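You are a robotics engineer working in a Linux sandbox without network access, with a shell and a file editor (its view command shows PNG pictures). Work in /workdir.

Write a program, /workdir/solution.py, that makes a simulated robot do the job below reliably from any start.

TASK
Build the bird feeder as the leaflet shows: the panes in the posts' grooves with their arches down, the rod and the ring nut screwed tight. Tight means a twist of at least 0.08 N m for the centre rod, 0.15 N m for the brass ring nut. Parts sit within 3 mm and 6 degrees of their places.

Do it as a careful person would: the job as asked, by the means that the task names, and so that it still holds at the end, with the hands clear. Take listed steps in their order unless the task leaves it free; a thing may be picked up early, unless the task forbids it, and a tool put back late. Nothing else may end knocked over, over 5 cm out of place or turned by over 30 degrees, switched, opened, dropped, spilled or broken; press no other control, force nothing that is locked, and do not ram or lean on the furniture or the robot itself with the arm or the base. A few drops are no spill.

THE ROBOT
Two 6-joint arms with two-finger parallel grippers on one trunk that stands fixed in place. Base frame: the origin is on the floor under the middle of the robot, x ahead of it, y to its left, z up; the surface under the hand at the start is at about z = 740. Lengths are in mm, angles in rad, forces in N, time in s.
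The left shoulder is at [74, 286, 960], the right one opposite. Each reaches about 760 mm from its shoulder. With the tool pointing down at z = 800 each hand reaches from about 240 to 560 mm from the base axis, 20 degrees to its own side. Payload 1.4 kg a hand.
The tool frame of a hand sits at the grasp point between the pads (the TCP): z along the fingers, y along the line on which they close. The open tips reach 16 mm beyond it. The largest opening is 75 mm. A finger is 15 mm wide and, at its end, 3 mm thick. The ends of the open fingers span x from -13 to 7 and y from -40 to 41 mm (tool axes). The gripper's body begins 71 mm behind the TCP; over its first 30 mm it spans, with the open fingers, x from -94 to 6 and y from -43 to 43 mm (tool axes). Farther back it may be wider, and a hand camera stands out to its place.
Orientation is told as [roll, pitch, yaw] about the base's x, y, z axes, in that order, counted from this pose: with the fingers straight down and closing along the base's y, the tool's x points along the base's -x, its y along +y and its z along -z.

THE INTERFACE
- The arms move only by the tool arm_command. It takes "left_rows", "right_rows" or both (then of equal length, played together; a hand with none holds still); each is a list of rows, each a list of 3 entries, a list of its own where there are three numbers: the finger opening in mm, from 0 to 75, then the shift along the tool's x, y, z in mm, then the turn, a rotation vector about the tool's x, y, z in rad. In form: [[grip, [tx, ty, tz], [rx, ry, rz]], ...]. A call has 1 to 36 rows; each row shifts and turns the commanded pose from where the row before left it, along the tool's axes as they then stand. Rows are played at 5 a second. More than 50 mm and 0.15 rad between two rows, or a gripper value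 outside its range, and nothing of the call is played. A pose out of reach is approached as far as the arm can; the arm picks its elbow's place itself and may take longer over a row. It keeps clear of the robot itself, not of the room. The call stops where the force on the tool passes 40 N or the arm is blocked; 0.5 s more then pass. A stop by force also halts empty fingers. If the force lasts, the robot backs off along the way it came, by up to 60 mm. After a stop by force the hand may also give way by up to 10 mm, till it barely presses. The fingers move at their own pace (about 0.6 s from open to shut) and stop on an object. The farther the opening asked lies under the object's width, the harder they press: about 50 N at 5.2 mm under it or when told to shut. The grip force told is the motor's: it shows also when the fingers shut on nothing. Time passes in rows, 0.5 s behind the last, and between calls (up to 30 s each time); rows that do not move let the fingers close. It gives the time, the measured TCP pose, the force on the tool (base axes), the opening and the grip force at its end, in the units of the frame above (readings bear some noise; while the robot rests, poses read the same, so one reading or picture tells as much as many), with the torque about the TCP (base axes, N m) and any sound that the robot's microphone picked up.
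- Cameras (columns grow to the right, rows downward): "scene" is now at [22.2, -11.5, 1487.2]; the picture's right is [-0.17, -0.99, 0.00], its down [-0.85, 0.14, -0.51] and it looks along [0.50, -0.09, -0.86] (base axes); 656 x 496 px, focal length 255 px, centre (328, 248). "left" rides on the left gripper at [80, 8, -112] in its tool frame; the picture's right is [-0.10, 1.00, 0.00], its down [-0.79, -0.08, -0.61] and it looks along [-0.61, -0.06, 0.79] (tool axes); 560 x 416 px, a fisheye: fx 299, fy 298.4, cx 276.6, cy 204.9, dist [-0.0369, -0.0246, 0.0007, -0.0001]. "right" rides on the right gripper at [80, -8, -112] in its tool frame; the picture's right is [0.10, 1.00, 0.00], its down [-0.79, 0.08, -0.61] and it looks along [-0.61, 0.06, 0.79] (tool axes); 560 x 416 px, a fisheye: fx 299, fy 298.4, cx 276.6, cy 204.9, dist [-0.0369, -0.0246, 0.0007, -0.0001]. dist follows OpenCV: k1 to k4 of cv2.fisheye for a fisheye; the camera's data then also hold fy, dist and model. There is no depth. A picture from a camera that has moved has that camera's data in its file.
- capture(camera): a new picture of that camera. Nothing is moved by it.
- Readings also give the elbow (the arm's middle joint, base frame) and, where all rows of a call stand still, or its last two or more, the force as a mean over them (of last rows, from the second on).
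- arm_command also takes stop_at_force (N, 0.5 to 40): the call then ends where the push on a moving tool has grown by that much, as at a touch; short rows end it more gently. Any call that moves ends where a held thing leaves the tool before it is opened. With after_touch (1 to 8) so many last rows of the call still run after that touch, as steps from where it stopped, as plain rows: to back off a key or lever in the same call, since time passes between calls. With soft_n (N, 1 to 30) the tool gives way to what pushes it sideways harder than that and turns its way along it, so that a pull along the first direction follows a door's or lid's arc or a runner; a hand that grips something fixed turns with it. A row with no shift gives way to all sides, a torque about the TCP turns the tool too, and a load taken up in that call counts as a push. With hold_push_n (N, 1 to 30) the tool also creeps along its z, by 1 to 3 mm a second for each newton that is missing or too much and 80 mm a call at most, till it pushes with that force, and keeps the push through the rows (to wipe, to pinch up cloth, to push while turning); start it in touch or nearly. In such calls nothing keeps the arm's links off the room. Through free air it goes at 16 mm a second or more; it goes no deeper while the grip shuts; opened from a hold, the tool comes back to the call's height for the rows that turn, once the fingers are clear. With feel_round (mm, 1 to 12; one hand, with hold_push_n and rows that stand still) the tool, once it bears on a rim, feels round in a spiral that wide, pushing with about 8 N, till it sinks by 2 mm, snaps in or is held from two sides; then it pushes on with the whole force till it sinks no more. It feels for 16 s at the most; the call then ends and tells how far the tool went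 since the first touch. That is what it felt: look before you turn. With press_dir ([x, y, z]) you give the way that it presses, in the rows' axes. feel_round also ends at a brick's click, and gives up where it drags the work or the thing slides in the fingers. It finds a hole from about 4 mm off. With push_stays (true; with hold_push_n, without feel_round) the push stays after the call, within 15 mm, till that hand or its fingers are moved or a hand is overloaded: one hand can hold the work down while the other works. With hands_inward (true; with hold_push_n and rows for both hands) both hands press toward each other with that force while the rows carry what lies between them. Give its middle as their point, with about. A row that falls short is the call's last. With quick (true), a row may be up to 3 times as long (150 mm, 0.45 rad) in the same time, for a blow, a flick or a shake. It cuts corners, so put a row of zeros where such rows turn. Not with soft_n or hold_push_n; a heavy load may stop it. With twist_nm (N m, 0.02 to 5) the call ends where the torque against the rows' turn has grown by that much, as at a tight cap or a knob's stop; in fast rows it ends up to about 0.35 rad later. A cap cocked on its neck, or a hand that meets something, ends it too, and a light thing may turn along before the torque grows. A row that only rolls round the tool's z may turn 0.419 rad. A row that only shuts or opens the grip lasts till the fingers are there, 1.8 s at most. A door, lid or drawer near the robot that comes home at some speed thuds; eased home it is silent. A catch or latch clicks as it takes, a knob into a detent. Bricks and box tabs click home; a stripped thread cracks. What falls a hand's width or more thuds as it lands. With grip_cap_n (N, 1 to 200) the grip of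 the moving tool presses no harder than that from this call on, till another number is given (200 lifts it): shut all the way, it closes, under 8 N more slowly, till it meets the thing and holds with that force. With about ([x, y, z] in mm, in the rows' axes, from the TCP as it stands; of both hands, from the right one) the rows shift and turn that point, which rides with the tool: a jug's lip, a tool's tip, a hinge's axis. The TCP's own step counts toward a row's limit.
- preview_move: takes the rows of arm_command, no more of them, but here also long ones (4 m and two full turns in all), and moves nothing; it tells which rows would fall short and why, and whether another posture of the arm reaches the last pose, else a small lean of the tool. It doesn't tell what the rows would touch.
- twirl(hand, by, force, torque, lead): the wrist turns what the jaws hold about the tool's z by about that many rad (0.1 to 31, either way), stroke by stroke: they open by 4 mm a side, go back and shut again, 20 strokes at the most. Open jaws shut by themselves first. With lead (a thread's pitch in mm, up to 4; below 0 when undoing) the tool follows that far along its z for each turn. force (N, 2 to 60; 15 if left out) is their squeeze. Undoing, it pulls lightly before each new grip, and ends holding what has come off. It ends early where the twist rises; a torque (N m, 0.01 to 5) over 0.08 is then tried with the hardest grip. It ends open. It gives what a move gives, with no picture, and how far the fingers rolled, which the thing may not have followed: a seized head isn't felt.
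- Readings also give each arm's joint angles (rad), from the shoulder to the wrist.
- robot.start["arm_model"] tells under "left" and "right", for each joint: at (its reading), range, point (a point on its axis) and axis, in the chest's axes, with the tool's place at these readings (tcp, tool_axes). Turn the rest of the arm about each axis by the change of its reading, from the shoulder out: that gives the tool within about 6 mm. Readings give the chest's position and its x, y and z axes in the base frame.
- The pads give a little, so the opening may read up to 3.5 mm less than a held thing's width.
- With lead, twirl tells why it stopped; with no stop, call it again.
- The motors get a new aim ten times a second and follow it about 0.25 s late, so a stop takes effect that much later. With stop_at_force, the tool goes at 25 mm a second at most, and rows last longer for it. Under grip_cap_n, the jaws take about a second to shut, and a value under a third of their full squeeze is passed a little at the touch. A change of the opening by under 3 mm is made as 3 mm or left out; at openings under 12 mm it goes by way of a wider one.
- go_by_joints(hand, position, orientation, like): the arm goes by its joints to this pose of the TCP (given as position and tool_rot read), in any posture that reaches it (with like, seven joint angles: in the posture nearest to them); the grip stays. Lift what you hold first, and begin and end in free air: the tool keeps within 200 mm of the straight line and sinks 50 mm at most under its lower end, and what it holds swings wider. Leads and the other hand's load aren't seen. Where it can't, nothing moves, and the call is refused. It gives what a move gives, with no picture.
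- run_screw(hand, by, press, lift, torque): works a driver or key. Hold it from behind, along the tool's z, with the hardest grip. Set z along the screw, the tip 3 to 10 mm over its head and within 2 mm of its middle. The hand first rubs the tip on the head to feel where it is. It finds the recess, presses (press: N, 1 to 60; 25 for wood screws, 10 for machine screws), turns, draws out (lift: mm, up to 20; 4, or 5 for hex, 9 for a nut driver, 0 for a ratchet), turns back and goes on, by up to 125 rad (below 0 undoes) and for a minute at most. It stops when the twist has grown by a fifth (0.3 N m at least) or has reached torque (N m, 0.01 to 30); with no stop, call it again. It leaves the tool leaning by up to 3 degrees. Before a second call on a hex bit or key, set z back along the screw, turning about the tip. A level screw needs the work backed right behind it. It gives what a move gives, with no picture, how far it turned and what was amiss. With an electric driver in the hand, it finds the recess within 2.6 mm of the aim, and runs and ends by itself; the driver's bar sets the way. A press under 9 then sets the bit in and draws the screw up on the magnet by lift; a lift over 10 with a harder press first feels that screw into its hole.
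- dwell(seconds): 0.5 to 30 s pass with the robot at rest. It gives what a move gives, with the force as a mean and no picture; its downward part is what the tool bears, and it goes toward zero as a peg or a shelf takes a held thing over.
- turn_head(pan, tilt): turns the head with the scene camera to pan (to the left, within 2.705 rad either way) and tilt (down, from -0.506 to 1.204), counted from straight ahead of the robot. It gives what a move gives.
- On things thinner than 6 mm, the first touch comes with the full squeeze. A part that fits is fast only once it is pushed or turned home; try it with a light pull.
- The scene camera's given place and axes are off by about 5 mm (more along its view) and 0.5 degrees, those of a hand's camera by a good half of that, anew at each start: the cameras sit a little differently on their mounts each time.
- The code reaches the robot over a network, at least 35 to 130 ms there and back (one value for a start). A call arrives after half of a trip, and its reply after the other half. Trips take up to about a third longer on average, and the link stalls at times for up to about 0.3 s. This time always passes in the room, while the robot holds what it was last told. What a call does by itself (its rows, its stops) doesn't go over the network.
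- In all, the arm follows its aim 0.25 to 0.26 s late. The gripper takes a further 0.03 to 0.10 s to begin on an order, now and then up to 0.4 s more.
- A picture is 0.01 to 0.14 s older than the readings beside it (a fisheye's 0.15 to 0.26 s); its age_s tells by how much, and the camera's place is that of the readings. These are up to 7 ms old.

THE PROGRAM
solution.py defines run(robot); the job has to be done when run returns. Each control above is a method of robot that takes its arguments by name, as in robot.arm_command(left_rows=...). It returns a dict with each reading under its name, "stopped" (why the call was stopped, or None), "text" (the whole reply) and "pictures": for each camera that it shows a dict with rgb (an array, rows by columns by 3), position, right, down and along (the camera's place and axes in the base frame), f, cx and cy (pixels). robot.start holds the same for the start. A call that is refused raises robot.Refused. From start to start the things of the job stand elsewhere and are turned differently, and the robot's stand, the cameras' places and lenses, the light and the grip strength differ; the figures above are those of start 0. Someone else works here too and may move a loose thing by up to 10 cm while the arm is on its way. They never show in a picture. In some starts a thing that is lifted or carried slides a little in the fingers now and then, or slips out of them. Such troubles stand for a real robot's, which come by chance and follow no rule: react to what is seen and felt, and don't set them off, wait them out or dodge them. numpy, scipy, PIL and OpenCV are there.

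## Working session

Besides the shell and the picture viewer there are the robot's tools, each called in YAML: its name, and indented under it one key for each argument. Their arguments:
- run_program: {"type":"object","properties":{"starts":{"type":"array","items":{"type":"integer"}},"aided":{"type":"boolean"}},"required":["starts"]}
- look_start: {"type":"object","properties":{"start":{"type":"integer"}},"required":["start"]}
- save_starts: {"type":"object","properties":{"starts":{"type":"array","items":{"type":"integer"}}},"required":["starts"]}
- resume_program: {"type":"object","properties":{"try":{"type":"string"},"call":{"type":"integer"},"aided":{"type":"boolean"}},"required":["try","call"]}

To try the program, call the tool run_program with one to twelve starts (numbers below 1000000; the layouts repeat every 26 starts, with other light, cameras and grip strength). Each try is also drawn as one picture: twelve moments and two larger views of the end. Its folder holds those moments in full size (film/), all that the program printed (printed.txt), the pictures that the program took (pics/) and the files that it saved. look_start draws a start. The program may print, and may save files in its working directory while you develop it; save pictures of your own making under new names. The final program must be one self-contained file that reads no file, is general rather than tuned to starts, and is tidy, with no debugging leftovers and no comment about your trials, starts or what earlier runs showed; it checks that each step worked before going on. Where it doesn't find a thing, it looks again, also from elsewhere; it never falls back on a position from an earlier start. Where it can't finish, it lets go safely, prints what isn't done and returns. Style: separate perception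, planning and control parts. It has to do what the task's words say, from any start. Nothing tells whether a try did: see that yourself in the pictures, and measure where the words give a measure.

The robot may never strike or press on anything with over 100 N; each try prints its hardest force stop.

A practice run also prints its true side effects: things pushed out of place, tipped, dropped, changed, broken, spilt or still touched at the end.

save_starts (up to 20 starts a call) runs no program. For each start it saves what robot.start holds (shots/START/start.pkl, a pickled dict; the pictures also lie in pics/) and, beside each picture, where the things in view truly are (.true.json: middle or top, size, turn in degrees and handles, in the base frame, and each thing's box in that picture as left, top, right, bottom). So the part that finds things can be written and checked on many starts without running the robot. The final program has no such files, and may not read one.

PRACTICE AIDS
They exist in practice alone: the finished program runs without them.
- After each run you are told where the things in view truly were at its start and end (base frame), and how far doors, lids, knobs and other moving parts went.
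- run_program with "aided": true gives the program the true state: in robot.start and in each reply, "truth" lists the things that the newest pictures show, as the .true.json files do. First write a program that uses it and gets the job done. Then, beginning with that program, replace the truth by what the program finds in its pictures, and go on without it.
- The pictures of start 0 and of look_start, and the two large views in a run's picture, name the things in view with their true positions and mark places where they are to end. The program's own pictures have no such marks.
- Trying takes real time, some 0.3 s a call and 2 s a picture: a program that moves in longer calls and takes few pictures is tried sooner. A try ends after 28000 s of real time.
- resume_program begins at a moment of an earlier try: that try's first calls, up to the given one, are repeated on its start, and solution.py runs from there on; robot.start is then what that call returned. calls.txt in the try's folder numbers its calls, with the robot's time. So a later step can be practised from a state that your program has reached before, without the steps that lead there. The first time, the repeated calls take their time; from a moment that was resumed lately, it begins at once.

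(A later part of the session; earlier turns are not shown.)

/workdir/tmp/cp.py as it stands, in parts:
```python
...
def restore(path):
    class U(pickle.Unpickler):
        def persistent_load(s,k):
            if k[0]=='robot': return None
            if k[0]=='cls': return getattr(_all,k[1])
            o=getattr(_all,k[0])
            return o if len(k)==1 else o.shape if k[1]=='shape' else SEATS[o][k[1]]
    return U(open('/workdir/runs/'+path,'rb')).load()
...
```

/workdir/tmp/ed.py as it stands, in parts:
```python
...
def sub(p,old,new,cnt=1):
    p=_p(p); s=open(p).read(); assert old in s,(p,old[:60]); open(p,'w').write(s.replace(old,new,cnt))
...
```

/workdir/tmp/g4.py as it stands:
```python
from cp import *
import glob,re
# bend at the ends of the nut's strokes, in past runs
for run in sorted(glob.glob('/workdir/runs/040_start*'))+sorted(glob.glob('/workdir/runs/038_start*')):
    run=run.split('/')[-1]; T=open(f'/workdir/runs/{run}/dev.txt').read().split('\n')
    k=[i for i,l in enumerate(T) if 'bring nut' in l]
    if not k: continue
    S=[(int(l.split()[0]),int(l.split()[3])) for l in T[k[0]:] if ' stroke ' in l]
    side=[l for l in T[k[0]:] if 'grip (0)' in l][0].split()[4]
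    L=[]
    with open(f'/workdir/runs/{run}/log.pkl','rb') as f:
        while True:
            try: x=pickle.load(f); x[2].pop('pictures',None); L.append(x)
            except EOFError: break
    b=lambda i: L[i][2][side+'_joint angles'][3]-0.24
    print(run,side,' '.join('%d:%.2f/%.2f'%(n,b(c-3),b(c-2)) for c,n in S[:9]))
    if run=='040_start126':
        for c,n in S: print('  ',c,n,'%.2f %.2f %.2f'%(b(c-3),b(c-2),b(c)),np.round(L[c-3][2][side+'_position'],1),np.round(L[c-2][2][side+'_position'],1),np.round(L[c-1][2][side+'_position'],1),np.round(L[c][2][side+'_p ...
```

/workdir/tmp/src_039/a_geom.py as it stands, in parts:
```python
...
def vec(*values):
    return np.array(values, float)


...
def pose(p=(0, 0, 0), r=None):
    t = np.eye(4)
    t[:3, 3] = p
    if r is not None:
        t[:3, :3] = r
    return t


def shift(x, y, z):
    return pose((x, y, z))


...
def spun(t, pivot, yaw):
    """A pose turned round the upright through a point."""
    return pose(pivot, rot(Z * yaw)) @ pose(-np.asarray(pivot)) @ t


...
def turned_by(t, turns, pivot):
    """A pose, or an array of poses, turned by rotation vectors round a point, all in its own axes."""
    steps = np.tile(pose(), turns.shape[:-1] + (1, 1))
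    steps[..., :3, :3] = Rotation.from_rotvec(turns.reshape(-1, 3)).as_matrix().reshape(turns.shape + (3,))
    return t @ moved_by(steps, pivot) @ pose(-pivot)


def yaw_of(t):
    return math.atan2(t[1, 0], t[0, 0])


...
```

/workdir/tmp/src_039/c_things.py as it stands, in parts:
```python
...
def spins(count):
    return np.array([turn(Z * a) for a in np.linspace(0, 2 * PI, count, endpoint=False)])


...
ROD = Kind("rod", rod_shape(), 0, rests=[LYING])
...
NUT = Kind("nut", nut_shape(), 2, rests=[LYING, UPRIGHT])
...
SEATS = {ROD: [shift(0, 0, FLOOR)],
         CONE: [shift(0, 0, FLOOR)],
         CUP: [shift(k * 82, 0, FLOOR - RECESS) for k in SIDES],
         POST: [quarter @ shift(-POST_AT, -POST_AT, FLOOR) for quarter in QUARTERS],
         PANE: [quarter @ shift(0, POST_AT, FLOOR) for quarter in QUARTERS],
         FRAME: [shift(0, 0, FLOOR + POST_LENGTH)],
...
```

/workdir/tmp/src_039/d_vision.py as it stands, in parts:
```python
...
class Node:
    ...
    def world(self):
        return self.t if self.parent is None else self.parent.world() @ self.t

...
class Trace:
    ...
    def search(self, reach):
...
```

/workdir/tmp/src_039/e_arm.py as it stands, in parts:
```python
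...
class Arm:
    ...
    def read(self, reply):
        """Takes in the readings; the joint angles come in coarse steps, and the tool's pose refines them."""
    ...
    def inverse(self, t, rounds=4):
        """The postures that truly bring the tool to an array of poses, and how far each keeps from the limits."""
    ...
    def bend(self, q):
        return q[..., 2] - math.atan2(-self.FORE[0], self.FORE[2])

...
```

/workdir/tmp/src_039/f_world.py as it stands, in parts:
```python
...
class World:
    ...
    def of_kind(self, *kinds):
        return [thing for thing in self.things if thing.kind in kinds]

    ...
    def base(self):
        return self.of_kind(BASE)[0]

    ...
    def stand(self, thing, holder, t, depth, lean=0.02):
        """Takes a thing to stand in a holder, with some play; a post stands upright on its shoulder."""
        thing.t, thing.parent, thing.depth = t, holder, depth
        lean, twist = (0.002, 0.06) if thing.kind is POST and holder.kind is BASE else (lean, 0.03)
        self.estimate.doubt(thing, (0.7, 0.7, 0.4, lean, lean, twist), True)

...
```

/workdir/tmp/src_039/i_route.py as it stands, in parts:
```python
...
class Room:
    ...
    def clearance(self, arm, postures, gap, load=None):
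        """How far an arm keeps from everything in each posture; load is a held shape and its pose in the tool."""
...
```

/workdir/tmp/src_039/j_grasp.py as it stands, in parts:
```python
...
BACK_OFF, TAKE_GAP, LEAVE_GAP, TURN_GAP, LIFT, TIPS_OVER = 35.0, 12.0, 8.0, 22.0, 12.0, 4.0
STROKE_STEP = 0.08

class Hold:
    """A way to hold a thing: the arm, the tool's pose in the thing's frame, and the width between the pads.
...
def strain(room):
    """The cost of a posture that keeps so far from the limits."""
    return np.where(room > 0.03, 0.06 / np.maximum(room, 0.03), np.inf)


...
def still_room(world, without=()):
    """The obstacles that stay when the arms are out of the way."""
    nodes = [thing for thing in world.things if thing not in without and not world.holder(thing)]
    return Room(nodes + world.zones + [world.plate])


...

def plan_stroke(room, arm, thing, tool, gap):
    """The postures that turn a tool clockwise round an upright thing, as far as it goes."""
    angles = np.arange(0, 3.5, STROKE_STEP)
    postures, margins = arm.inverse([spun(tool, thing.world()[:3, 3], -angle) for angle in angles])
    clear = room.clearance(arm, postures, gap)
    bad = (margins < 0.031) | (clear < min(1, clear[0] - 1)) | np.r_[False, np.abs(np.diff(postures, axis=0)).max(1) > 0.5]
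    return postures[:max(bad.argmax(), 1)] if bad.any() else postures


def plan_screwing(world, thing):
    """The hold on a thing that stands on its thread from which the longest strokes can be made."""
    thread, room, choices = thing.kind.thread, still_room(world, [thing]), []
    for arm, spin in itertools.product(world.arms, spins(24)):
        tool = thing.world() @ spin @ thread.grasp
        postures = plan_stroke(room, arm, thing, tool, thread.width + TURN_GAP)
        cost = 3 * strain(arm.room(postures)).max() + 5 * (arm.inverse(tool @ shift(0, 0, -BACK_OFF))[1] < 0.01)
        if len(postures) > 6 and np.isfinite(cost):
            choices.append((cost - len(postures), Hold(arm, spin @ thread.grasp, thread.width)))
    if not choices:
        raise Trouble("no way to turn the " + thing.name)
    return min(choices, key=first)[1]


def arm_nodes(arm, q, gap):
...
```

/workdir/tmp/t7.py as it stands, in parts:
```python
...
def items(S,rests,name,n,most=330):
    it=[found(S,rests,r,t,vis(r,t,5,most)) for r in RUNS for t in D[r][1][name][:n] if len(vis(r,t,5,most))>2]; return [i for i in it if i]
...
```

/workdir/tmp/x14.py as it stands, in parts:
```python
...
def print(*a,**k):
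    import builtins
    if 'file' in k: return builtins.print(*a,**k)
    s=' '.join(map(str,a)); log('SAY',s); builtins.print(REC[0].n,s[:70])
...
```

```bash
cd /workdir/tmp; ls ../runs/040_start126/cp*; cat cp.py; cat > g5.py <<'E'
from cp import *
import glob
cps=sorted(glob.glob('/workdir/runs/040_start126/cp*.pkl'))
name=[c for c in cps if int(c[-8:-4])<=867][-1]
job=restore(name.split('runs/')[1]); W=job.world
nut=W.of_kind(NUT)[0]; W.stand(nut,W.base,SEATS[NUT][0]@shift(0,0,5),5)
print(W.base.t[:3,3],yaw_of(W.base.t))
np.set_printoptions(linewidth=200,suppress=True,precision=2)
for arm in W.arms:
    print(arm.name,arm.low,arm.high)
    tool=nut.world()@NUT.thread.grasp
    A=np.arange(0,6.3,0.3)
    q,m=arm.inverse([spun(tool,nut.world()[:3,3],-a) for a in A])
    for a,qq,mm in zip(A,q,m): print('%.1f'%a,qq,'bend %.2f m %.2f'%(arm.bend(qq),mm))
E
OMP_NUM_THREADS=1 python3 g5.py; OMP_NUM_THREADS=1 python3 g4.py 2>&1 | cut -c1-200 | head -60
```

```text
../runs/040_start126/cp0021.pkl
../runs/040_start126/cp0048.pkl
../runs/040_start126/cp0153.pkl
../runs/040_start126/cp0208.pkl
../runs/040_start126/cp0237.pkl
../runs/040_start126/cp0287.pkl
../runs/040_start126/cp0316.pkl
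../runs/040_start126/cp0343.pkl
../runs/040_start126/cp0389.pkl
../runs/040_start126/cp0422.pkl
../runs/040_start126/cp0463.pkl
../runs/040_start126/cp0499.pkl
../runs/040_start126/cp0534.pkl
../runs/040_start126/cp0569.pkl
../runs/040_start126/cp0612.pkl
../runs/040_start126/cp0651.pkl
../runs/040_start126/cp0691.pkl
../runs/040_start126/cp0731.pkl
../runs/040_start126/cp0770.pkl
../runs/040_start126/cp0817.pkl
../runs/040_start126/cp0867.pkl
../runs/040_start126/cp1338.pkl
from lib import *
import lib,_all
def restore(path):
    class U(pickle.Unpickler):
        def persistent_load(s,k):
            if k[0]=='robot': return None
            if k[0]=='cls': return getattr(_all,k[1])
            o=getattr(_all,k[0])
            return o if len(k)==1 else o.shape if k[1]=='shape' else SEATS[o][k[1]]
    return U(open('/workdir/runs/'+path,'rb')).load()
def views(run,cp,first,pick):
    """yield (call, world, view) for chosen calls with the checkpoint's estimate; first = call number of log entry 0"""
    W=restore(f'{run}/cp{cp:04d}.pkl').world
    for i,(n,kw,r,tag) in enumerate(load(run)):
        if 'left_position' in r: W.read(r)
        if n=='capture' and i+first in pick: yield i+first,W,W.view(kw['camera'],r['pictures'][kw['camera']])
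def zoom(view,things,W,point,half=60,scale=5,marks=True):
    c=view.project(point); x0,y0=np.clip(np.rint(c-half).astype(int),0,view.size-2*half)
    im=cv2.resize(view.rgb[y0:y0+2*half,x0:x0+2*half,::-1].astype(np.uint8),None,fx=scale,fy=scale,interpolation=cv2.INTER_CUBIC)
    for t in things:
        for u in Trace(view,t,W.blinds()).pixels: cv2.circle(im,tuple(np.rint(((u-(x0,y0)+.5)*scale-.5)*16).astype(int)),16,(0,255,0),-1,cv2.LINE_AA,4)
    return np.ascontiguousarray(im[::-1,::-1])
[341.018   0.664 740.131] -0.004083618982558173
left [-2.58 -1.54  0.03 -1.54  0.03 -2.06] [3.02 2.06 2.7  1.54 3.11 2.06]
0.0 [0.71 0.85 0.66 1.72 1.58 0.75] bend 0.42 m -0.18
0.3 [0.73 0.92 0.54 1.77 1.58 0.47] bend 0.30 m -0.24
0.6 [0.76 0.96 0.46 1.81 1.58 0.2 ] bend 0.22 m -0.27
0.9 [ 0.79  0.96  0.46  1.81  1.58 -0.07] bend 0.22 m -0.27
1.2 [ 0.81  0.91  0.55  1.76  1.58 -0.35] bend 0.31 m -0.23
1.5 [ 0.84  0.85  0.67  1.71  1.58 -0.63] bend 0.43 m -0.17
1.8 [ 0.85  0.78  0.8   1.65  1.58 -0.91] bend 0.56 m -0.12
2.1 [ 0.87  0.7   0.92  1.6   1.58 -1.2 ] bend 0.68 m -0.06
2.4 [ 0.87  0.63  1.04  1.55  1.58 -1.49] bend 0.80 m -0.02
2.7 [ 0.87  0.57  1.14  1.52  1.58 -1.8 ] bend 0.89 m 0.02
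3.0 [ 0.85  0.52  1.22  1.49  1.57 -2.11] bend 0.98 m -0.05
3.3 [ 0.83  0.48  1.28  1.47  1.57 -2.43] bend 1.04 m -0.37
3.6 [ 0.8   0.46  1.31  1.46  1.57 -2.76] bend 1.07 m -0.70
3.9 [ 0.77  0.45  1.33  1.45  1.57 -3.09] bend 1.09 m -1.03
4.2 [0.74 0.46 1.31 1.46 1.57 2.86] bend 1.07 m -0.80
4.5 [0.71 0.49 1.27 1.47 1.57 2.53] bend 1.03 m -0.47
4.8 [0.69 0.53 1.21 1.5  1.58 2.21] bend 0.97 m -0.15
5.1 [0.68 0.58 1.12 1.53 1.58 1.9 ] bend 0.88 m 0.01
5.4 [0.67 0.65 1.02 1.57 1.58 1.6 ] bend 0.78 m -0.03
5.7 [0.68 0.71 0.91 1.61 1.58 1.3 ] bend 0.67 m -0.08
6.0 [0.69 0.79 0.78 1.66 1.58 1.01] bend 0.54 m -0.13
right [-2.58 -1.54  0.03 -1.54  0.03 -2.06] [3.02 2.06 2.7  1.54 3.11 2.06]
0.0 [0.76 0.68 0.94 1.47 1.54 0.76] bend 0.69 m 0.07
0.3 [0.74 0.62 1.03 1.43 1.54 1.04] bend 0.78 m 0.10
0.6 [0.73 0.56 1.12 1.4  1.54 1.33] bend 0.88 m 0.14
0.9 [0.72 0.51 1.21 1.36 1.54 1.63] bend 0.97 m 0.17
1.2 [0.73 0.45 1.29 1.34 1.54 1.93] bend 1.05 m 0.13
1.5 [0.75 0.41 1.36 1.32 1.54 2.25] bend 1.11 m -0.19
1.8 [0.77 0.37 1.4  1.3  1.54 2.57] bend 1.16 m -0.51
2.1 [0.8  0.35 1.43 1.3  1.54 2.91] bend 1.19 m -0.85
2.4 [ 0.84  0.35  1.43  1.29  1.54 -3.04] bend 1.19 m -0.98
2.7 [ 0.87  0.36  1.41  1.3   1.54 -2.71] bend 1.17 m -0.65
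3.0 [ 0.9   0.39  1.37  1.31  1.54 -2.38] bend 1.13 m -0.32
3.3 [ 0.92  0.44  1.31  1.33  1.54 -2.06] bend 1.07 m -0.00
3.6 [ 0.93  0.49  1.23  1.36  1.54 -1.75] bend 0.99 m 0.18
3.9 [ 0.93  0.55  1.14  1.39  1.54 -1.45] bend 0.90 m 0.15
4.2 [ 0.92  0.61  1.05  1.42  1.54 -1.16] bend 0.81 m 0.11
4.5 [ 0.9   0.66  0.96  1.46  1.54 -0.88] bend 0.72 m 0.08
4.8 [ 0.88  0.71  0.88  1.49  1.54 -0.6 ] bend 0.64 m 0.04
5.1 [ 0.86  0.74  0.82  1.52  1.54 -0.32] bend 0.58 m 0.02
5.4 [ 0.83  0.76  0.79  1.53  1.54 -0.05] bend 0.55 m 0.01
5.7 [0.8  0.75 0.81 1.52 1.54 0.22] bend 0.57 m 0.02
6.0 [0.78 0.72 0.86 1.5  1.54 0.49] bend 0.62 m 0.04
040_start105 left 44:1.32/1.36 43:1.33/1.35 42:1.33/1.34 41:1.34/1.32 40:1.35/1.31 39:1.34/1.29 38:1.35/1.28 44:1.35/1.38 43:1.35/1.37
040_start107 left 13:0.76/1.03 12:0.73/1.01 11:0.74/0.99 10:0.74/0.97 10:0.74/0.98 10:0.74/0.98 10:0.75/0.99 13:0.76/1.05 12:0.76/1.02
040_start110 right 24:1.12/0.65 25:1.12/0.66 25:1.13/0.65 23:1.13/0.66 40:1.12/0.80 39:1.12/0.77 44:1.03/1.03 43:1.02/1.00 42:1.03/0.98
040_start112 left 21:1.10/0.66 20:1.10/0.67 19:1.09/0.68 17:1.09/0.72 16:1.10/0.75 16:1.10/0.74 16:1.09/0.75 21:1.10/0.66 20:1.10/0.67
040_start113 left 44:0.98/1.10 43:0.98/1.08 42:0.98/1.05 41:0.98/1.03 40:0.98/1.01 39:0.98/0.99 38:0.99/0.96 44:0.99/1.11 43:0.99/1.08
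040_start114 right 17:0.73/1.10 16:0.71/1.08 15:0.72/1.06 14:0.70/1.05 13:0.72/1.02 13:0.72/1.02 13:0.72/1.03 17:0.72/1.10 16:0.73/1.09
040_start116 left 20:1.07/0.67 19:1.07/0.68 21:1.06/0.68 18:1.06/0.69 17:1.07/0.71 16:1.07/0.73 17:1.07/0.73 21:1.07/0.66 43:1.07/0.98
040_start117 right 15:0.69/1.05 14:0.70/1.03 13:0.70/1.01 12:0.69/0.98 12:0.70/0.99 12:0.70/0.98 12:0.70/0.99 15:0.71/1.06 14:0.70/1.04
040_start118 left 44:1.27/1.24 43:1.27/1.22 42:1.27/1.21 41:1.27/1.18 40:1.28/1.17 39:1.28/1.16 38:1.28/1.14 44:1.28/1.25 43:1.29/1.24
040_start124 left 44:1.31/1.34 43:1.31/1.32 42:1.31/1.31 41:1.31/1.30 40:1.31/1.27 39:1.31/1.26 38:1.32/1.24 44:1.32/1.35 43:1.31/1.33
040_start126 right 19:1.02/0.61 16:0.99/0.65 15:1.01/0.66 15:1.00/0.67 13:1.01/0.72 14:1.01/0.69 14:1.02/0.71 18:1.00/0.63 17:1.00/0.65
   925 19 1.02 0.61 1.01 [341.9  11.  977.1] [339.3  14.6 976.2] [338.2  15.7 975.4] [341.7  12.6 975.2] 14 [-12. -11.   0.]
   931 16 0.99 0.65 1.02 [341.5  13.7 978.5] [337.4  11.5 975.7] [341.   14.6 973.5] [340.7  11.7 975.7] 12 [-10. -11.  -0.]
   936 15 1.01 0.66 1.00 [341.4  13.  976.9] [337.8  10.8 973.7] [338.   11.1 973.8] [342.4  12.3 975.5] 12 [-4. -4.  1.]
   942 15 1.00 0.67 1.00 [341.4  14.3 977.2] [337.7  10.6 974.5] [337.6  10.7 974.5] [341.6  12.8 975.7] 12 [ 0. -1. -0.]
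   947 13 1.01 0.72 1.02 [342.1  13.1 975.8] [338.3  10.7 973.4] [338.2  10.8 973.5] [342.2  10.  976.5] 11 [-3. -2. -0.]
   953 14 1.01 0.69 1.01 [342.1  14.  976.8] [337.8  10.  974.3] [338.8  10.6 973.1] [340.6  11.8 976.4] 11 [-2. -2. -0.]
   958 14 1.02 0.71 1.01 [341.6  13.5 975.7] [338.3  10.6 973. ] [338.4  11.  973.4] [341.5  13.1 976.1] 11 [-3. -4. -1.]
   963 18 1.00 0.63 1.00 [341.9  13.5 978.5] [337.1  12.6 976.5] [338.   13.2 977. ] [341.8  13.2 976. ] 14 [ -9. -10.  -0.]
   968 17 1.00 0.65 1.01 [342.3  13.1 976. ] [336.9  10.4 973.3] [337.2  10.7 973.3] [341.5  12.7 976.1] 13 [-3. -3. -1.]
   973 17 1.01 0.64 1.02 [342.   13.4 975.9] [336.8  10.5 973. ] [338.   11.9 971.7] [340.7  11.7 975.2] 13 [-10. -12.  -1.]
   978 15 1.02 0.68 1.01 [342.   13.5 975.5] [337.8  10.9 973. ] [338.4  12.2 972.2] [340.1  12.6 975.9] 12 [-2. -3.  0.]
   983 14 1.02 0.71 1.00 [340.4  14.1 977.1] [337.5  11.2 974.6] [337.8  11.6 973.8] [340.9  12.7 976.5] 11 [-1.  0. -0.]
   988 14 1.01 0.71 1.01 [341.3  13.6 976.9] [337.7  10.9 974.3] [338.   11.4 973.5] [340.5  14.3 974.4] 11 [-3. -4.  0.]
   994 15 1.01 0.69 1.02 [340.8  14.  976.1] [338.   11.1 973.7] [338.2  11.2 973.1] [340.9  12.6 975.7] 12 [-0. -2. -0.]
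   999 19 1.02 0.62 1.01 [341.4  14.2 975.6] [336.   14.2 973.8] [336.9  14.4 974.1] [340.5  13.4 976.3] 14 [-9. -8. -1.]
   1004 18 1.01 0.63 1.02 [341.5  15.8 978.2] [334.2  13.7 974.9] [339.   15.9 973.3] [339.5  14.3 976.5] 13 [-9. -7.  0.]
   1010 17 1.01 0.65 1.01 [343.1  17.6 975.9] [334.1  11.4 973.2] [334.3  12.1 973.6] [339.5  13.5 975.5] 13 [-4. -3.  1.]
   1015 16 1.02 0.66 1.03 [341.7  17.4 975.9] [335.1  13.  973.7] [336.2  11.6 973.1] [339.5  12.2 975.1] 12 [4. 6. 3.]
   1020 15 1.03 0.70 1.02 [341.9  17.6 975.7] [335.3  12.5 972.7] [335.5  12.5 972. ] [338.6  13.4 975.9] 12 [-2. -2. -0.]
   1026 15 1.02 0.68 1.01 [342.4  17.3 973.4] [335.2  12.3 971.4] [336.4  12.5 971.5] [340.   12.5 977.3] 12 [-3. -2.  0.]
   1032 15 1.02 0.67 1.02 [342.4  17.2 975. ] [335.4  12.2 973. ] [337.1  11.7 971.7] [340.   12.8 975.2] 12 [1. 3. 1.]
   1037 20 1.02 0.60 1.02 [342.4  17.3 976. ] [332.8  21.5 973.3] [331.2  24.3 973.5] [344.1  17.3 976.3] 16 [-9. -6. -0.]
   1044 19 1.02 0.63 1.03 [347.5  24.6 976.4] [330.9  15.8 971.8] [335.4  12.5 971.8] [344.4   8.7 975.9] 14 [-11. -11.  -1.]
040_start128 left 18:1.08/0.68 16:1.08/0.73 15:1.08/0.76 14:1.08/0.77 13:1.09/0.80 13:1.08/0.79 14:1.09/0.77 17:1.09/0.69 17:1.07/0.71
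038_start21 left 44:1.28/1.21 43:1.27/1.18 42:1.28/1.18 41:1.28/1.16 40:1.27/1.15 39:1.28/1.12 38:1.28/1.11 44:1.28/1.22 43:1.29/1.20
038_start22 right 44:0.97/1.14 43:0.96/1.12 42:0.96/1.12 41:0.97/1.10 40:0.98/1.08 39:0.97/1.06 38:0.98/1.04 44:0.98/1.16 43:0.99/1.15
038_start23 right 44:1.02/1.03 43:1.03/1.01 42:1.03/0.98 41:1.03/0.96 40:1.03/0.94 39:1.02/0.92 38:1.03/0.89 44:1.04/1.04 43:1.04/1.01
038_start24 left 23:1.12/0.68 21:1.12/0.68 20:1.12/0.71 20:1.12/0.70 19:1.13/0.72 19:1.13/0.74 18:1.13/0.75 24:1.13/0.67 23:1.14/0.68
038_start25 left 44:1.07/1.16 43:1.07/1.14 42:1.07/1.12 41:1.08/1.11 40:1.07/1.08 39:1.08/1.07 38:1.09/1.05 44:1.09/1.18 43:1.08/1.16
038_start53 left 44:1.43/1.35 43:1.43/1.34 42:1.43/1.33 41:1.44/1.31 40:1.44/1.30 39:1.44/1.29 38:1.44/1.27 44:1.44/1.37 43:1.45/1.36
038_start56 right 17:1.08/0.72 16:1.07/0.74 15:1.09/0.77 14:1.08/0.80 13:1.09/0.82 13:1.09/0.82 13:1.09/0.80 17:1.09/0.72 16:1.09/0.74
038_start57 left 18:1.14/0.76 17:1.13/0.79 16:1.13/0.80 15:1.13/0.82 14:1.13/0.84 15:1.13/0.84 15:1.14/0.83 19:1.15/0.74 18:1.14/0.77
038_start60 left 44:1.06/0.98 43:1.07/0.96 42:1.07/0.94 41:1.06/0.92 40:1.07/0.90 39:1.08/0.87 38:1.07/0.86 44:1.08/0.99 43:1.08/0.98
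038_start61 left 44:1.13/0.95 43:1.13/0.93 42:1.13/0.92 41:1.14/0.89 40:1.14/0.88 39:1.14/0.84 38:1.14/0.82 44:1.14/0.96 43:1.14/0.95
```

```bash
cd /workdir/tmp; cat > g6.py <<'E'
import glob,re
import numpy as np
for run in sorted(glob.glob('/workdir/runs/040_start*'))+sorted(glob.glob('/workdir/runs/038_start*'))+sorted(glob.glob('/workdir/runs/034_start*')):
    try: T=open(run+'/dev.txt').read().split('\n')
    except: continue
    idx=[i for i,l in enumerate(T) if l.rstrip().endswith('tighten')]
    for i in idx:
        S={}; n=0; lens=[]
        for l in T[i+1:]:
            if 'let_go' in l or 'TROUBLE' in l: break
            m=re.search(r'fit (base|roof|frame|nut|rod) . n(\d+) sh([\d.]+)/[\d.]+ su(\d+)',l)
            if m: S.setdefault(m[1],[]).append((int(m[2]),float(m[3]),int(m[4])))
            m=re.search(r' stroke (\d+)',l)
            if m: lens.append(int(m[1]))
        print(run.split('/')[-1],len(lens),max(lens,default=0),' | '.join('%s x%d n%d-%d sh%.2f-%.2f su%d'%(k,len(v),min(a[0] for a in v),max(a[0] for a in v),min(a[1] for a in v),max(a[1] for a in v),max(a[2] for a in v)) for k,v in S.items()))
E
python3 g6.py | sed 's/_start/_/' ; grep -n "def from_above" -A6 ../src/*.py; grep -n "def nut_shape" -A10 ../src/c_things.py; grep -n "def rediscover" -A25 ../src/*.py
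```

```text
040_105 13 44 base x13 n354-374 sh0.93-0.98 su4 | rod x13 n134-137 sh0.72-0.86 su7
040_105 13 44 roof x13 n90-94 sh0.85-0.93 su2 | nut x13 n45-55 sh0.40-0.54 su2
040_107 13 44 base x13 n334-353 sh0.91-0.95 su5 | rod x13 n136-136 sh0.75-0.86 su4
040_107 81 13 roof x81 n73-82 sh0.79-0.93 su23 | nut x81 n45-67 sh0.16-0.68 su5
040_110 0 0 base x1 n373-373 sh0.96-0.96 su1 | rod x1 n136-136 sh0.28-0.28 su9
040_110 0 0 base x1 n377-377 sh0.96-0.96 su3 | rod x1 n136-136 sh0.27-0.27 su12
040_110 13 44 base x13 n337-369 sh0.95-0.97 su4 | rod x13 n136-137 sh0.57-0.73 su14
040_110 6 40 roof x7 n97-109 sh0.91-0.95 su4 | nut x7 n47-66 sh0.43-0.59 su2
040_110 8 44 roof x8 n90-103 sh0.92-0.94 su20 | nut x8 n51-67 sh0.47-0.63 su2
040_112 12 44 base x12 n322-344 sh0.89-0.96 su7 | rod x12 n136-137 sh0.69-0.85 su6
040_112 24 44 roof x24 n78-90 sh0.90-0.94 su23 | nut x24 n47-66 sh0.45-0.63 su3
040_113 15 44 base x15 n324-357 sh0.95-0.98 su6 | rod x15 n136-136 sh0.64-0.83 su10
040_113 13 44 roof x13 n77-91 sh0.90-0.93 su5 | nut x13 n48-67 sh0.50-0.66 su3
040_114 15 44 base x15 n346-362 sh0.90-0.96 su9 | rod x15 n134-137 sh0.74-0.86 su6
040_114 76 17 roof x76 n56-64 sh0.84-0.91 su9 | nut x76 n45-67 sh0.19-0.66 su4
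040_116 12 44 base x12 n334-362 sh0.91-0.96 su6 | rod x12 n136-137 sh0.71-0.85 su2
040_116 17 44 roof x17 n89-104 sh0.91-0.94 su5 | nut x17 n39-66 sh0.44-0.65 su3
040_117 14 44 base x14 n338-367 sh0.92-0.98 su3 | rod x14 n136-137 sh0.72-0.87 su11
040_117 44 15 roof x44 n97-107 sh0.89-0.95 su16 | nut x44 n45-66 sh0.19-0.69 su2
040_118 13 44 base x13 n316-356 sh0.37-0.97 su21 | rod x13 n134-136 sh0.71-0.81 su5
040_118 13 44 roof x13 n87-101 sh0.93-0.94 su5 | nut x13 n45-59 sh0.29-0.65 su4
040_124 14 44 base x14 n353-367 sh0.94-0.98 su5 | rod x14 n135-137 sh0.66-0.82 su4
040_124 12 44 roof x12 n79-90 sh0.85-0.93 su3 | nut x12 n53-66 sh0.45-0.58 su2
040_126 12 44 base x12 n332-359 sh0.89-0.93 su6 | rod x12 n134-137 sh0.80-0.89 su9
040_126 23 20 roof x24 n86-99 sh0.04-0.94 su78 | nut x24 n45-67 sh0.12-0.64 su16
040_126 0 0 roof x1 n90-90 sh0.05-0.05 su0 | nut x1 n45-45 sh0.20-0.20 su14
040_128 18 44 base x18 n332-356 sh0.93-0.96 su9 | rod x18 n134-137 sh0.71-0.83 su7
040_128 32 20 roof x32 n74-81 sh0.88-0.93 su7 | nut x32 n45-66 sh0.44-0.64 su3
038_20 14 44 base x14 n360-377 sh0.96-0.98 su4 | rod x14 n134-137 sh0.70-0.82 su7
038_21 12 44 base x12 n355-375 sh0.16-0.96 su7 | rod x12 n135-136 sh0.75-0.86 su15
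038_21 12 44 roof x12 n91-104 sh0.93-0.95 su5 | nut x12 n53-67 sh0.44-0.64 su4
038_22 11 44 base x11 n344-375 sh0.92-0.98 su3 | rod x11 n135-137 sh0.73-0.83 su11
038_22 12 44 roof x12 n84-96 sh0.86-0.94 su3 | nut x12 n45-60 sh0.46-0.62 su1
038_23 12 44 base x12 n360-380 sh0.91-0.96 su3 | rod x12 n134-137 sh0.77-0.83 su3
038_23 12 44 roof x12 n79-89 sh0.92-0.93 su1 | nut x12 n46-57 sh0.46-0.62 su2
038_24 13 44 base x13 n347-366 sh0.94-0.97 su2 | rod x13 n136-137 sh0.72-0.86 su5
038_24 19 44 roof x19 n74-88 sh0.88-0.94 su7 | nut x19 n45-66 sh0.20-0.57 su2
038_25 12 44 base x12 n314-353 sh0.92-0.96 su5 | rod x12 n130-137 sh0.76-0.82 su5
038_25 13 44 roof x13 n79-91 sh0.92-0.93 su3 | nut x13 n53-67 sh0.47-0.60 su5
038_53 14 44 base x14 n356-367 sh0.93-0.96 su5 | rod x14 n129-137 sh0.68-0.83 su6
038_53 13 44 roof x13 n73-78 sh0.91-0.93 su2 | nut x13 n33-56 sh0.39-0.73 su6
038_56 17 44 base x17 n348-372 sh0.92-0.97 su4 | rod x17 n134-137 sh0.70-0.87 su5
038_56 35 19 roof x35 n53-72 sh0.90-0.92 su7 | nut x35 n46-66 sh0.25-0.60 su3
038_57 11 44 base x11 n315-353 sh0.94-0.98 su6 | rod x11 n136-137 sh0.55-0.80 su12
038_57 30 23 roof x30 n86-102 sh0.92-0.94 su4 | nut x30 n46-67 sh0.42-0.70 su2
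038_58 12 44 base x12 n333-363 sh0.91-0.96 su1 | rod x12 n135-137 sh0.56-0.89 su14
038_60 13 44 base x13 n317-336 sh0.91-0.95 su4 | rod x13 n134-136 sh0.58-0.85 su10
038_60 12 44 roof x12 n86-94 sh0.91-0.94 su7 | nut x12 n43-67 sh0.41-0.68 su3
038_61 13 44 base x13 n338-364 sh0.93-0.96 su4 | rod x13 n136-137 sh0.73-0.88 su6
038_61 12 44 roof x12 n87-99 sh0.92-0.94 su6 | nut x12 n32-60 sh0.45-0.63 su1
034_44 18 44 base x18 n313-343 sh0.89-0.96 su9 | rod x18 n136-137 sh0.73-0.83 su7
034_44 12 44 roof x12 n89-103 sh0.92-0.94 su5 | nut x12 n46-65 sh0.38-0.63 su2
034_45 12 44 base x12 n319-359 sh0.94-0.98 su5 | rod x12 n134-137 sh0.71-0.82 su5
034_45 26 22 roof x26 n87-102 sh0.92-0.94 su6 | nut x26 n46-67 sh0.40-0.60 su3
034_52 13 44 base x13 n310-360 sh0.92-0.98 su13 | rod x13 n134-137 sh0.73-0.87 su10
034_52 14 44 roof x14 n90-106 sh0.92-0.95 su6 | nut x14 n35-66 sh0.36-0.68 su2
034_54 12 44 base x12 n330-367 sh0.92-0.96 su3 | rod x12 n136-136 sh0.72-0.82 su5
034_54 32 18 roof x32 n86-101 sh0.92-0.94 su3 | nut x32 n37-66 sh0.36-0.69 su2
034_55 12 44 base x12 n335-357 sh0.92-0.96 su5 | rod x12 n134-137 sh0.77-0.86 su2
034_55 23 44 roof x23 n80-93 sh0.90-0.94 su3 | nut x23 n46-66 sh0.43-0.65 su2
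034_59 22 44 base x22 n372-391 sh0.90-0.97 su8 | rod x22 n135-137 sh0.74-0.87 su13
034_59 53 10 roof x53 n75-85 sh0.88-0.93 su8 | nut x53 n45-66 sh0.38-0.68 su6
034_62 12 44 base x12 n344-366 sh0.95-0.98 su4 | rod x12 n135-137 sh0.67-0.81 su13
034_62 32 16 roof x32 n55-63 sh0.83-0.91 su5 | nut x32 n45-66 sh0.38-0.60 su3
034_63 12 44 base x12 n268-300 sh0.88-0.96 su2 | rod x12 n121-137 sh0.73-0.82 su8
034_63 12 44 roof x12 n79-94 sh0.92-0.94 su23 | nut x12 n45-66 sh0.46-0.64 su2
034_64 12 44 base x12 n320-358 sh0.94-0.98 su4 | rod x12 n134-137 sh0.69-0.79 su10
034_66 12 44 base x12 n333-364 sh0.38-0.96 su58 | rod x12 n136-137 sh0.70-0.82 su3
034_68 25 44 base x26 n354-376 sh0.91-0.97 su10 | rod x26 n134-137 sh0.73-0.89 su7
034_68 25 44 base x26 n352-377 sh0.89-0.97 su9 | rod x26 n134-137 sh0.69-0.86 su7
034_68 25 44 base x26 n339-370 sh0.92-0.96 su22 | rod x26 n134-137 sh0.72-0.81 su10
034_68 7 44 base x7 n327-359 sh0.92-0.97 su3 | rod x7 n136-137 sh0.69-0.84 su6
034_68 13 44 roof x13 n92-104 sh0.93-0.95 su6 | nut x13 n48-66 sh0.29-0.61 su5
034_69 25 44 base x26 n366-374 sh0.92-0.98 su10 | rod x26 n134-137 sh0.65-0.82 su5
034_69 25 44 base x26 n364-382 sh0.94-0.98 su3 | rod x26 n134-137 sh0.69-0.84 su5
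034_69 3 44 base x3 n333-357 sh0.95-0.98 su5 | rod x3 n136-136 sh0.75-0.80 su3
034_69 13 44 roof x13 n92-101 sh0.90-0.94 su3 | nut x13 n47-66 sh0.21-0.54 su2
../src/c_things.py:164:def from_above(height):
../src/c_things.py-165-    return pose(Z * height, TOOL_DOWN) @ shift(2, 0, 0)
../src/c_things.py-166-
../src/c_things.py-167-
../src/c_things.py-168-# How a thing is turned: with which grasp, and to which twist (N m).
../src/c_things.py-169-Thread = collections.namedtuple("Thread", "grasp width twist")
../src/c_things.py-170-
135:def nut_shape(radius=12.4, high=17.6, middle=31.0, ring=11.0, wire=2.2):
136-    """The ring nut; its ring lies in the plane y = 0."""
137-    s = Shape("brass", 5)
138-    s.cone(pose(), 0, radius, high, radius)
139-    s.bore(turn(X * PI), 3.2)
140-    centres = [vec(ring * math.sin(a), 0, middle + ring * math.cos(a)) for a in np.arange(13) * PI / 6]
141-    for a, b in zip(centres, centres[1:]):
142-        s.cone(pose(a, rotation_onto(Z, b - a)), 0, wire, norm(b - a), wire, ends=(False, False))
143-    return s.done()
144-
145-
../src/g_find.py:257:def rediscover(world, view, thing):
../src/g_find.py-258-    """Looks for a thing round where it was thought to be; tells whether it was found, and takes in where."""
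../src/g_find.py-259-    was, trials = thing.middle(), []
../src/g_find.py-260-    ground = unexplained(world, view, was, 130 + thing.shape.radius, 1.5 + thing.shape.radius / 150, thing)
../src/g_find.py-261-    others = [node for node in world.blinds() if not node.hangs_on(thing)]
../src/g_find.py-262-    for score, t, holder in candidates(world, ground, thing.kind)[:4] + [(0.6, *niche) for niche in niches(world, thing, 90)]:
../src/g_find.py-263-        t = min(t @ thing.kind.spins, key=lambda each: norm(offset(thing.t, each)[3:]))
../src/g_find.py-264-        double = Node(t, holder, thing.shape)
../src/g_find.py-265-        belief = Belief(double, np.diag(vec(4, 4, 4, 0.05, 0.05, 0.05) ** 2))
../src/g_find.py-266-        share = fit(view, double, belief, others + [double], (7, 5, 3, 2)).share()
../src/g_find.py-267-        if share > 0.45:
../src/g_find.py-268-            trials.append((score + share - norm(carry(double.world(), thing.shape.middle) - was) / 500, t, double))
../src/g_find.py-269-    if not trials:
../src/g_find.py-270-        return False
../src/g_find.py-271-    _, t, double = max(trials, key=first)
../src/g_find.py-272-    if thing.parent is double.parent and world.try_fit(view, thing, start=double.t).surprise < 12:
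../src/g_find.py-273-        if world.measure(view, thing, 0.45, start=double.t):
../src/g_find.py-274-            return True
../src/g_find.py-275-    put(world, thing, t, double.parent, 20.0)
../src/g_find.py-276-    return world.measure(view, thing, 0.45, start=double.t)
```

```bash
cd /workdir; pkill -f kr.py; cat tmp/kr1.txt | cut -c1-200; cp -r src tmp/src_040; grep -n "def hangs_on" -A4 src/*.py; grep -n "def turned_by" -A6 src/a_geom.py; cat tmp/ed.py; cd tmp; python3 - <<'E'
from ed import *
sub('j_grasp','''def plan_stroke(room, arm, thing, tool, gap):
    """The postures that turn a tool clockwise round an upright thing, as far as it goes."""''','''def plan_stroke(room, arm, thing, tool, gap, margin):
    """The postures that turn a tool clockwise round an upright thing, as far as they keep a margin to the limits."""''')
sub('j_grasp','bad = (margins < 0.031) |','bad = (margins < margin) |')
sub('j_grasp','''    """The hold on a thing that stands on its thread from which the longest strokes can be made."""
    thread, room, choices = thing.kind.thread, still_room(world, [thing]), []
    for arm, spin in itertools.product(world.arms, spins(24)):
        tool = thing.world() @ spin @ thread.grasp
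        postures = plan_stroke(room, arm, thing, tool, thread.width + TURN_GAP)
        cost = 3 * strain(arm.room(postures)).max() + 5 * (arm.inverse(tool @ shift(0, 0, -BACK_OFF))[1] < 0.01)
        if len(postures) > 6 and np.isfinite(cost):
            choices.append((cost - len(postures), Hold(arm, spin @ thread.grasp, thread.width)))
''','''    """The hold on a thing that stands on its thread from which the longest strokes can be made.

    A lean brings the wrist nearer to the thread's axis, so that it has less far to reach.
    """
    thread, room, choices = thing.kind.thread, still_room(world, [thing]), []
    for arm, spin, lean in itertools.product(world.arms, spins(24), (0.0, 0.08, 0.16, 0.26)):
        grasp = spin @ thread.grasp @ turned_by(pose(), -lean * Y, vec(-2, 0, 10))
        tool = thing.world() @ grasp
        postures = plan_stroke(room, arm, thing, tool, thread.width + TURN_GAP, STROKE_MARGIN + 0.02)
        cost = 3 * strain(arm.room(postures)).max() + 5 * (arm.inverse(tool @ shift(0, 0, -BACK_OFF))[1] < 0.01)
        if len(postures) > 6 and np.isfinite(cost):
            choices.append((cost + 30 * lean - len(postures), Hold(arm, grasp, thread.width)))
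''')
sub('j_grasp','STROKE_STEP = 0.08','STROKE_STEP, STROKE_MARGIN = 0.08, 0.07')
E
cat > g7.py <<'E'
from cp import *
import glob,time
np.set_printoptions(linewidth=200,suppress=True,precision=2)
for run in sorted(glob.glob('/workdir/runs/040_start*'))+sorted(glob.glob('/workdir/runs/038_start*')):
    cps=sorted(glob.glob(run+'/cp*.pkl')); out=[]
    for kind,cp in ((ROD,cps[1]),(NUT,cps[-2])):
        job=restore(cp.split('runs/')[1]); W=job.world
        if not W.of_kind(kind): continue
        th=W.of_kind(kind)[0]; W.stand(th,W.base,SEATS[kind][0]@shift(0,0,5),5); t0=time.time()
        h=plan_screwing(W,th); tool=th.world()@h.grasp
        p=plan_stroke(still_room(W,[th]),h.arm,th,tool,h.width+TURN_GAP,STROKE_MARGIN)
        out.append('%s %s lean %.2f n%d m%.2f clear %.1f back %.2f %.1fs'%(kind.name,h.arm.name[0],np.arccos(-h.grasp[2,2]),len(p),h.arm.room(p).min(),still_room(W,[th]).clearance(h.arm,p,h.width).min(),h.arm.inverse(tool@shift(0,0,-35))[1],time.time()-t0))
    print(run[-12:],W.base.t[:2,3].round(),' | '.join(out),flush=True)
E
cat lib.py | head -20; OMP_NUM_THREADS=1 python3 g7.py
```

```text
26 0 OK   framLv percLv cupLv drag site[340.  29.  92.] rodR coneR cupL cupL postR postR postR postR paneR paneR paneR paneR framL percR>(blind) percR> percL percR> roofL washL nutL> | sim 1167 cpu 52
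27 1 OK   percRv drag site[339. 105.   3.] rodR coneR cupL cupL postR postR postR> postR paneR paneR paneR paneR>> framL percL>(blind) percL percR percL> roofL washL nutL | sim 1112 cpu 41
28 2 OK   framLv percRv percLv cupLv drag site[341.  -2.  92.] rodR coneR cupR cupL postR postR>> postR postR paneR paneR paneR paneR framR percR>(blind) percL percR percL> roofL washL nutL> | sim 119
29 3 OK   framLv cupLv drag site[335.  -3.   2.] rodR coneR cupL cupL postR postR postR postR paneR paneR paneR paneR>> framR draw percL> percR>(blind) percR percR> roofL washL nutL> | sim 1189 cpu 55
30 4 OK   framLv percRv drag site[341.  -1.  89.] rodR coneR cupL cupR postR postR postR>> postR paneR paneR paneR paneR framL percR> percR> percR percR> roofL washL nutL> | sim 1154 cpu 45
31 5 OK   framLv percRv cupRv drag site[330.  23.  89.] rodR coneR cupR cupL postR postR postR postR paneR paneR paneR paneR framL percR>(blind) percR> percR> percR> roofL washL nutL | sim 1140 cpu 58
32 6 OK   framLv percRv drag site[335.  -6. 180.] rodR coneR cupL cupL postR postR postR postR paneR paneR paneR paneR framL percR> percR>(blind) percR>(blind) percR roofL washL nutL | sim 1089 cpu 50
33 7 OK   framLv percRv drag site[345.  27.  93.] rodR coneR cupR cupL postR postR postR postR paneR paneR percRv paneR paneR framR percR>(blind) percL>(blind) percR percR> roofL washL nutL> | sim 111
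src/d_vision.py:16:    def hangs_on(self, other):
src/d_vision.py-17-        return self is other or (self.parent is not None and self.parent.hangs_on(other))
src/d_vision.py-18-
src/d_vision.py-19-
src/d_vision.py-20-def relative(node, reference):
103:def turned_by(t, turns, pivot):
104-    """A pose, or an array of poses, turned by rotation vectors round a point, all in its own axes."""
105-    steps = np.tile(pose(), turns.shape[:-1] + (1, 1))
106-    steps[..., :3, :3] = Rotation.from_rotvec(turns.reshape(-1, 3)).as_matrix().reshape(turns.shape + (3,))
107-    return t @ moved_by(steps, pivot) @ pose(-pivot)
108-
109-
def _p(p): return '/workdir/'+p if '.' in p else '/workdir/src/'+p+'.py'
def sub(p,old,new,cnt=1):
    p=_p(p); s=open(p).read(); assert old in s,(p,old[:60]); open(p,'w').write(s.replace(old,new,cnt))
def cut(p,a,b,new):
    p=_p(p); s=open(p).read(); i=s.index(a); j=s.index(b,i) if b else len(s); open(p,'w').write(s[:i]+new+s[j:])
import glob,pickle,sys,time
_src=''.join(open(f).read() for f in sorted(glob.glob('/workdir/src/[a-z]_*.py')))
import os
if open('/workdir/tmp/_all.py').read()!=_src: open('/workdir/tmp/_all.%d'%os.getpid(),'w').write(_src); os.replace('/workdir/tmp/_all.%d'%os.getpid(),'/workdir/tmp/_all.py')
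from _all import *
np.set_printoptions(precision=3,suppress=True,linewidth=200)
def campose(P): 
    M=np.stack([P['right'],P['down'],P['along']],1); u,_,vt=np.linalg.svd(M); return pose(P['position'],u@vt)
def draw(view,traces,scale=2,crop=None,flip=True):
    im=cv2.resize(view.rgb.astype(np.uint8)[:,:,::-1],None,fx=scale,fy=scale,interpolation=cv2.INTER_CUBIC)
    for tr in traces:
        if not len(tr.points): continue
        now=view.project(carry(tr.thing.world(),tr.points)); ok=(np.abs(tr.misfit())<1)&(tr.strength>0)
        for u,o in zip(now,ok): cv2.circle(im,tuple(np.rint(((u+.5)*scale-.5)*16).astype(int)),14,(0,255,0) if o else (0,0,255),-1,cv2.LINE_AA,4)
    if flip: im=im[::-1,::-1]
    if crop: im=im[int(crop[1]*scale):int(crop[3]*scale),int(crop[0]*scale):int(crop[2]*scale)]
    return np.ascontiguousarray(im)
def grid(ims,cols,out):
    ims=list(ims)
    while len(ims)%cols: ims.append(np.zeros_like(ims[0]))
040_start105 [339. 102.] rod l lean 0.00 n44 m0.41 clear 25.0 back 0.33 0.8s | nut l lean 0.00 n44 m0.22 clear 7.6 back 0.13 1.6s
040_start107 [333.   0.] rod l lean 0.00 n44 m0.20 clear 21.9 back 0.19 0.8s | nut l lean 0.08 n44 m0.11 clear 7.6 back -0.05 1.5s
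040_start110 [340.  -1.] rod r lean 0.00 n44 m0.25 clear 22.0 back 0.24 0.8s | nut r lean 0.08 n41 m0.11 clear 7.9 back 0.01 1.6s
040_start112 [341.   2.] rod l lean 0.00 n44 m0.24 clear 22.9 back 0.22 0.9s | nut l lean 0.08 n44 m0.14 clear 6.7 back -0.01 1.4s
040_start113 [337.   4.] rod l lean 0.00 n44 m0.27 clear 23.1 back 0.25 0.8s | nut l lean 0.08 n44 m0.17 clear 7.4 back 0.02 1.4s
040_start114 [338.   3.] rod r lean 0.00 n44 m0.22 clear 22.7 back 0.19 0.8s | nut r lean 0.08 n44 m0.12 clear 7.6 back -0.04 1.4s
040_start116 [334.   1.] rod l lean 0.00 n44 m0.25 clear 22.3 back 0.22 0.8s | nut l lean 0.08 n44 m0.15 clear 7.6 back -0.00 1.4s
040_start117 [340.   2.] rod r lean 0.00 n44 m0.22 clear 19.9 back 0.22 0.8s | nut r lean 0.08 n44 m0.13 clear 7.6 back -0.03 1.5s
040_start118 [345.  85.] rod l lean 0.00 n44 m0.28 clear 25.0 back 0.23 0.8s | nut l lean 0.08 n44 m0.13 clear 7.6 back 0.02 1.3s
040_start124 [332. 104.] rod l lean 0.00 n44 m0.29 clear 25.0 back 0.23 0.8s | nut l lean 0.00 n44 m0.10 clear 7.8 back 0.02 1.5s
040_start126 [341.   1.] rod r lean 0.00 n44 m0.24 clear 22.3 back 0.24 0.8s | nut r lean 0.08 n44 m0.15 clear 7.8 back -0.01 1.4s
040_start128 [342.   7.] rod l lean 0.00 n44 m0.22 clear 21.2 back 0.20 0.8s | nut l lean 0.08 n44 m0.12 clear 7.6 back -0.03 1.3s
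/038_start20 [318. 104.] rod l lean 0.00 n44 m0.31 clear 25.0 back 0.23 0.8s | nut l lean 0.00 n44 m0.12 clear 7.5 back 0.04 1.0s
/038_start21 [348.  89.] rod l lean 0.00 n44 m0.32 clear 25.0 back 0.26 0.8s | nut l lean 0.00 n44 m0.12 clear 7.3 back 0.07 1.5s
/038_start22 [326.   0.] rod r lean 0.00 n44 m0.30 clear 25.0 back 0.27 0.8s | nut r lean 0.08 n44 m0.18 clear 7.8 back 0.03 1.5s
/038_start23 [341.  -2.] rod r lean 0.00 n44 m0.27 clear 22.8 back 0.26 0.8s | nut r lean 0.08 n44 m0.17 clear 7.7 back 0.02 1.3s
/038_start24 [323.   4.] rod l lean 0.00 n44 m0.25 clear 22.9 back 0.24 0.8s | nut l lean 0.08 n44 m0.14 clear 7.7 back -0.01 1.3s
/038_start25 [338.  37.] rod l lean 0.00 n44 m0.31 clear 25.0 back 0.26 0.8s | nut l lean 0.00 n44 m0.10 clear 7.7 back 0.04 1.5s
/038_start53 [327. 100.] rod l lean 0.00 n44 m0.42 clear 25.0 back 0.34 0.8s | nut l lean 0.00 n44 m0.23 clear 7.2 back 0.14 1.4s
/038_start56 [339.  -5.] rod r lean 0.00 n44 m0.22 clear 22.9 back 0.22 0.8s | nut r lean 0.08 n44 m0.12 clear 7.8 back -0.02 1.5s
/038_start57 [341.  22.] rod l lean 0.00 n44 m0.23 clear 25.0 back 0.21 0.8s | nut l lean 0.08 n44 m0.11 clear 7.6 back -0.04 1.4s
/038_start58 [319.   2.] rod r lean 0.00 n44 m0.28 clear 22.8 back 0.26 0.8s | nut r lean 0.08 n44 m0.17 clear 7.8 back 0.01 1.0s
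/038_start60 [329.  -1.] rod l lean 0.00 n44 m0.25 clear 23.8 back 0.23 0.7s | nut l lean 0.08 n44 m0.14 clear 7.6 back -0.00 1.3s
/038_start61 [336.   4.] rod l lean 0.00 n44 m0.28 clear 23.9 back 0.25 0.8s | nut l lean 0.08 n44 m0.17 clear 7.7 back 0.02 1.4s
```

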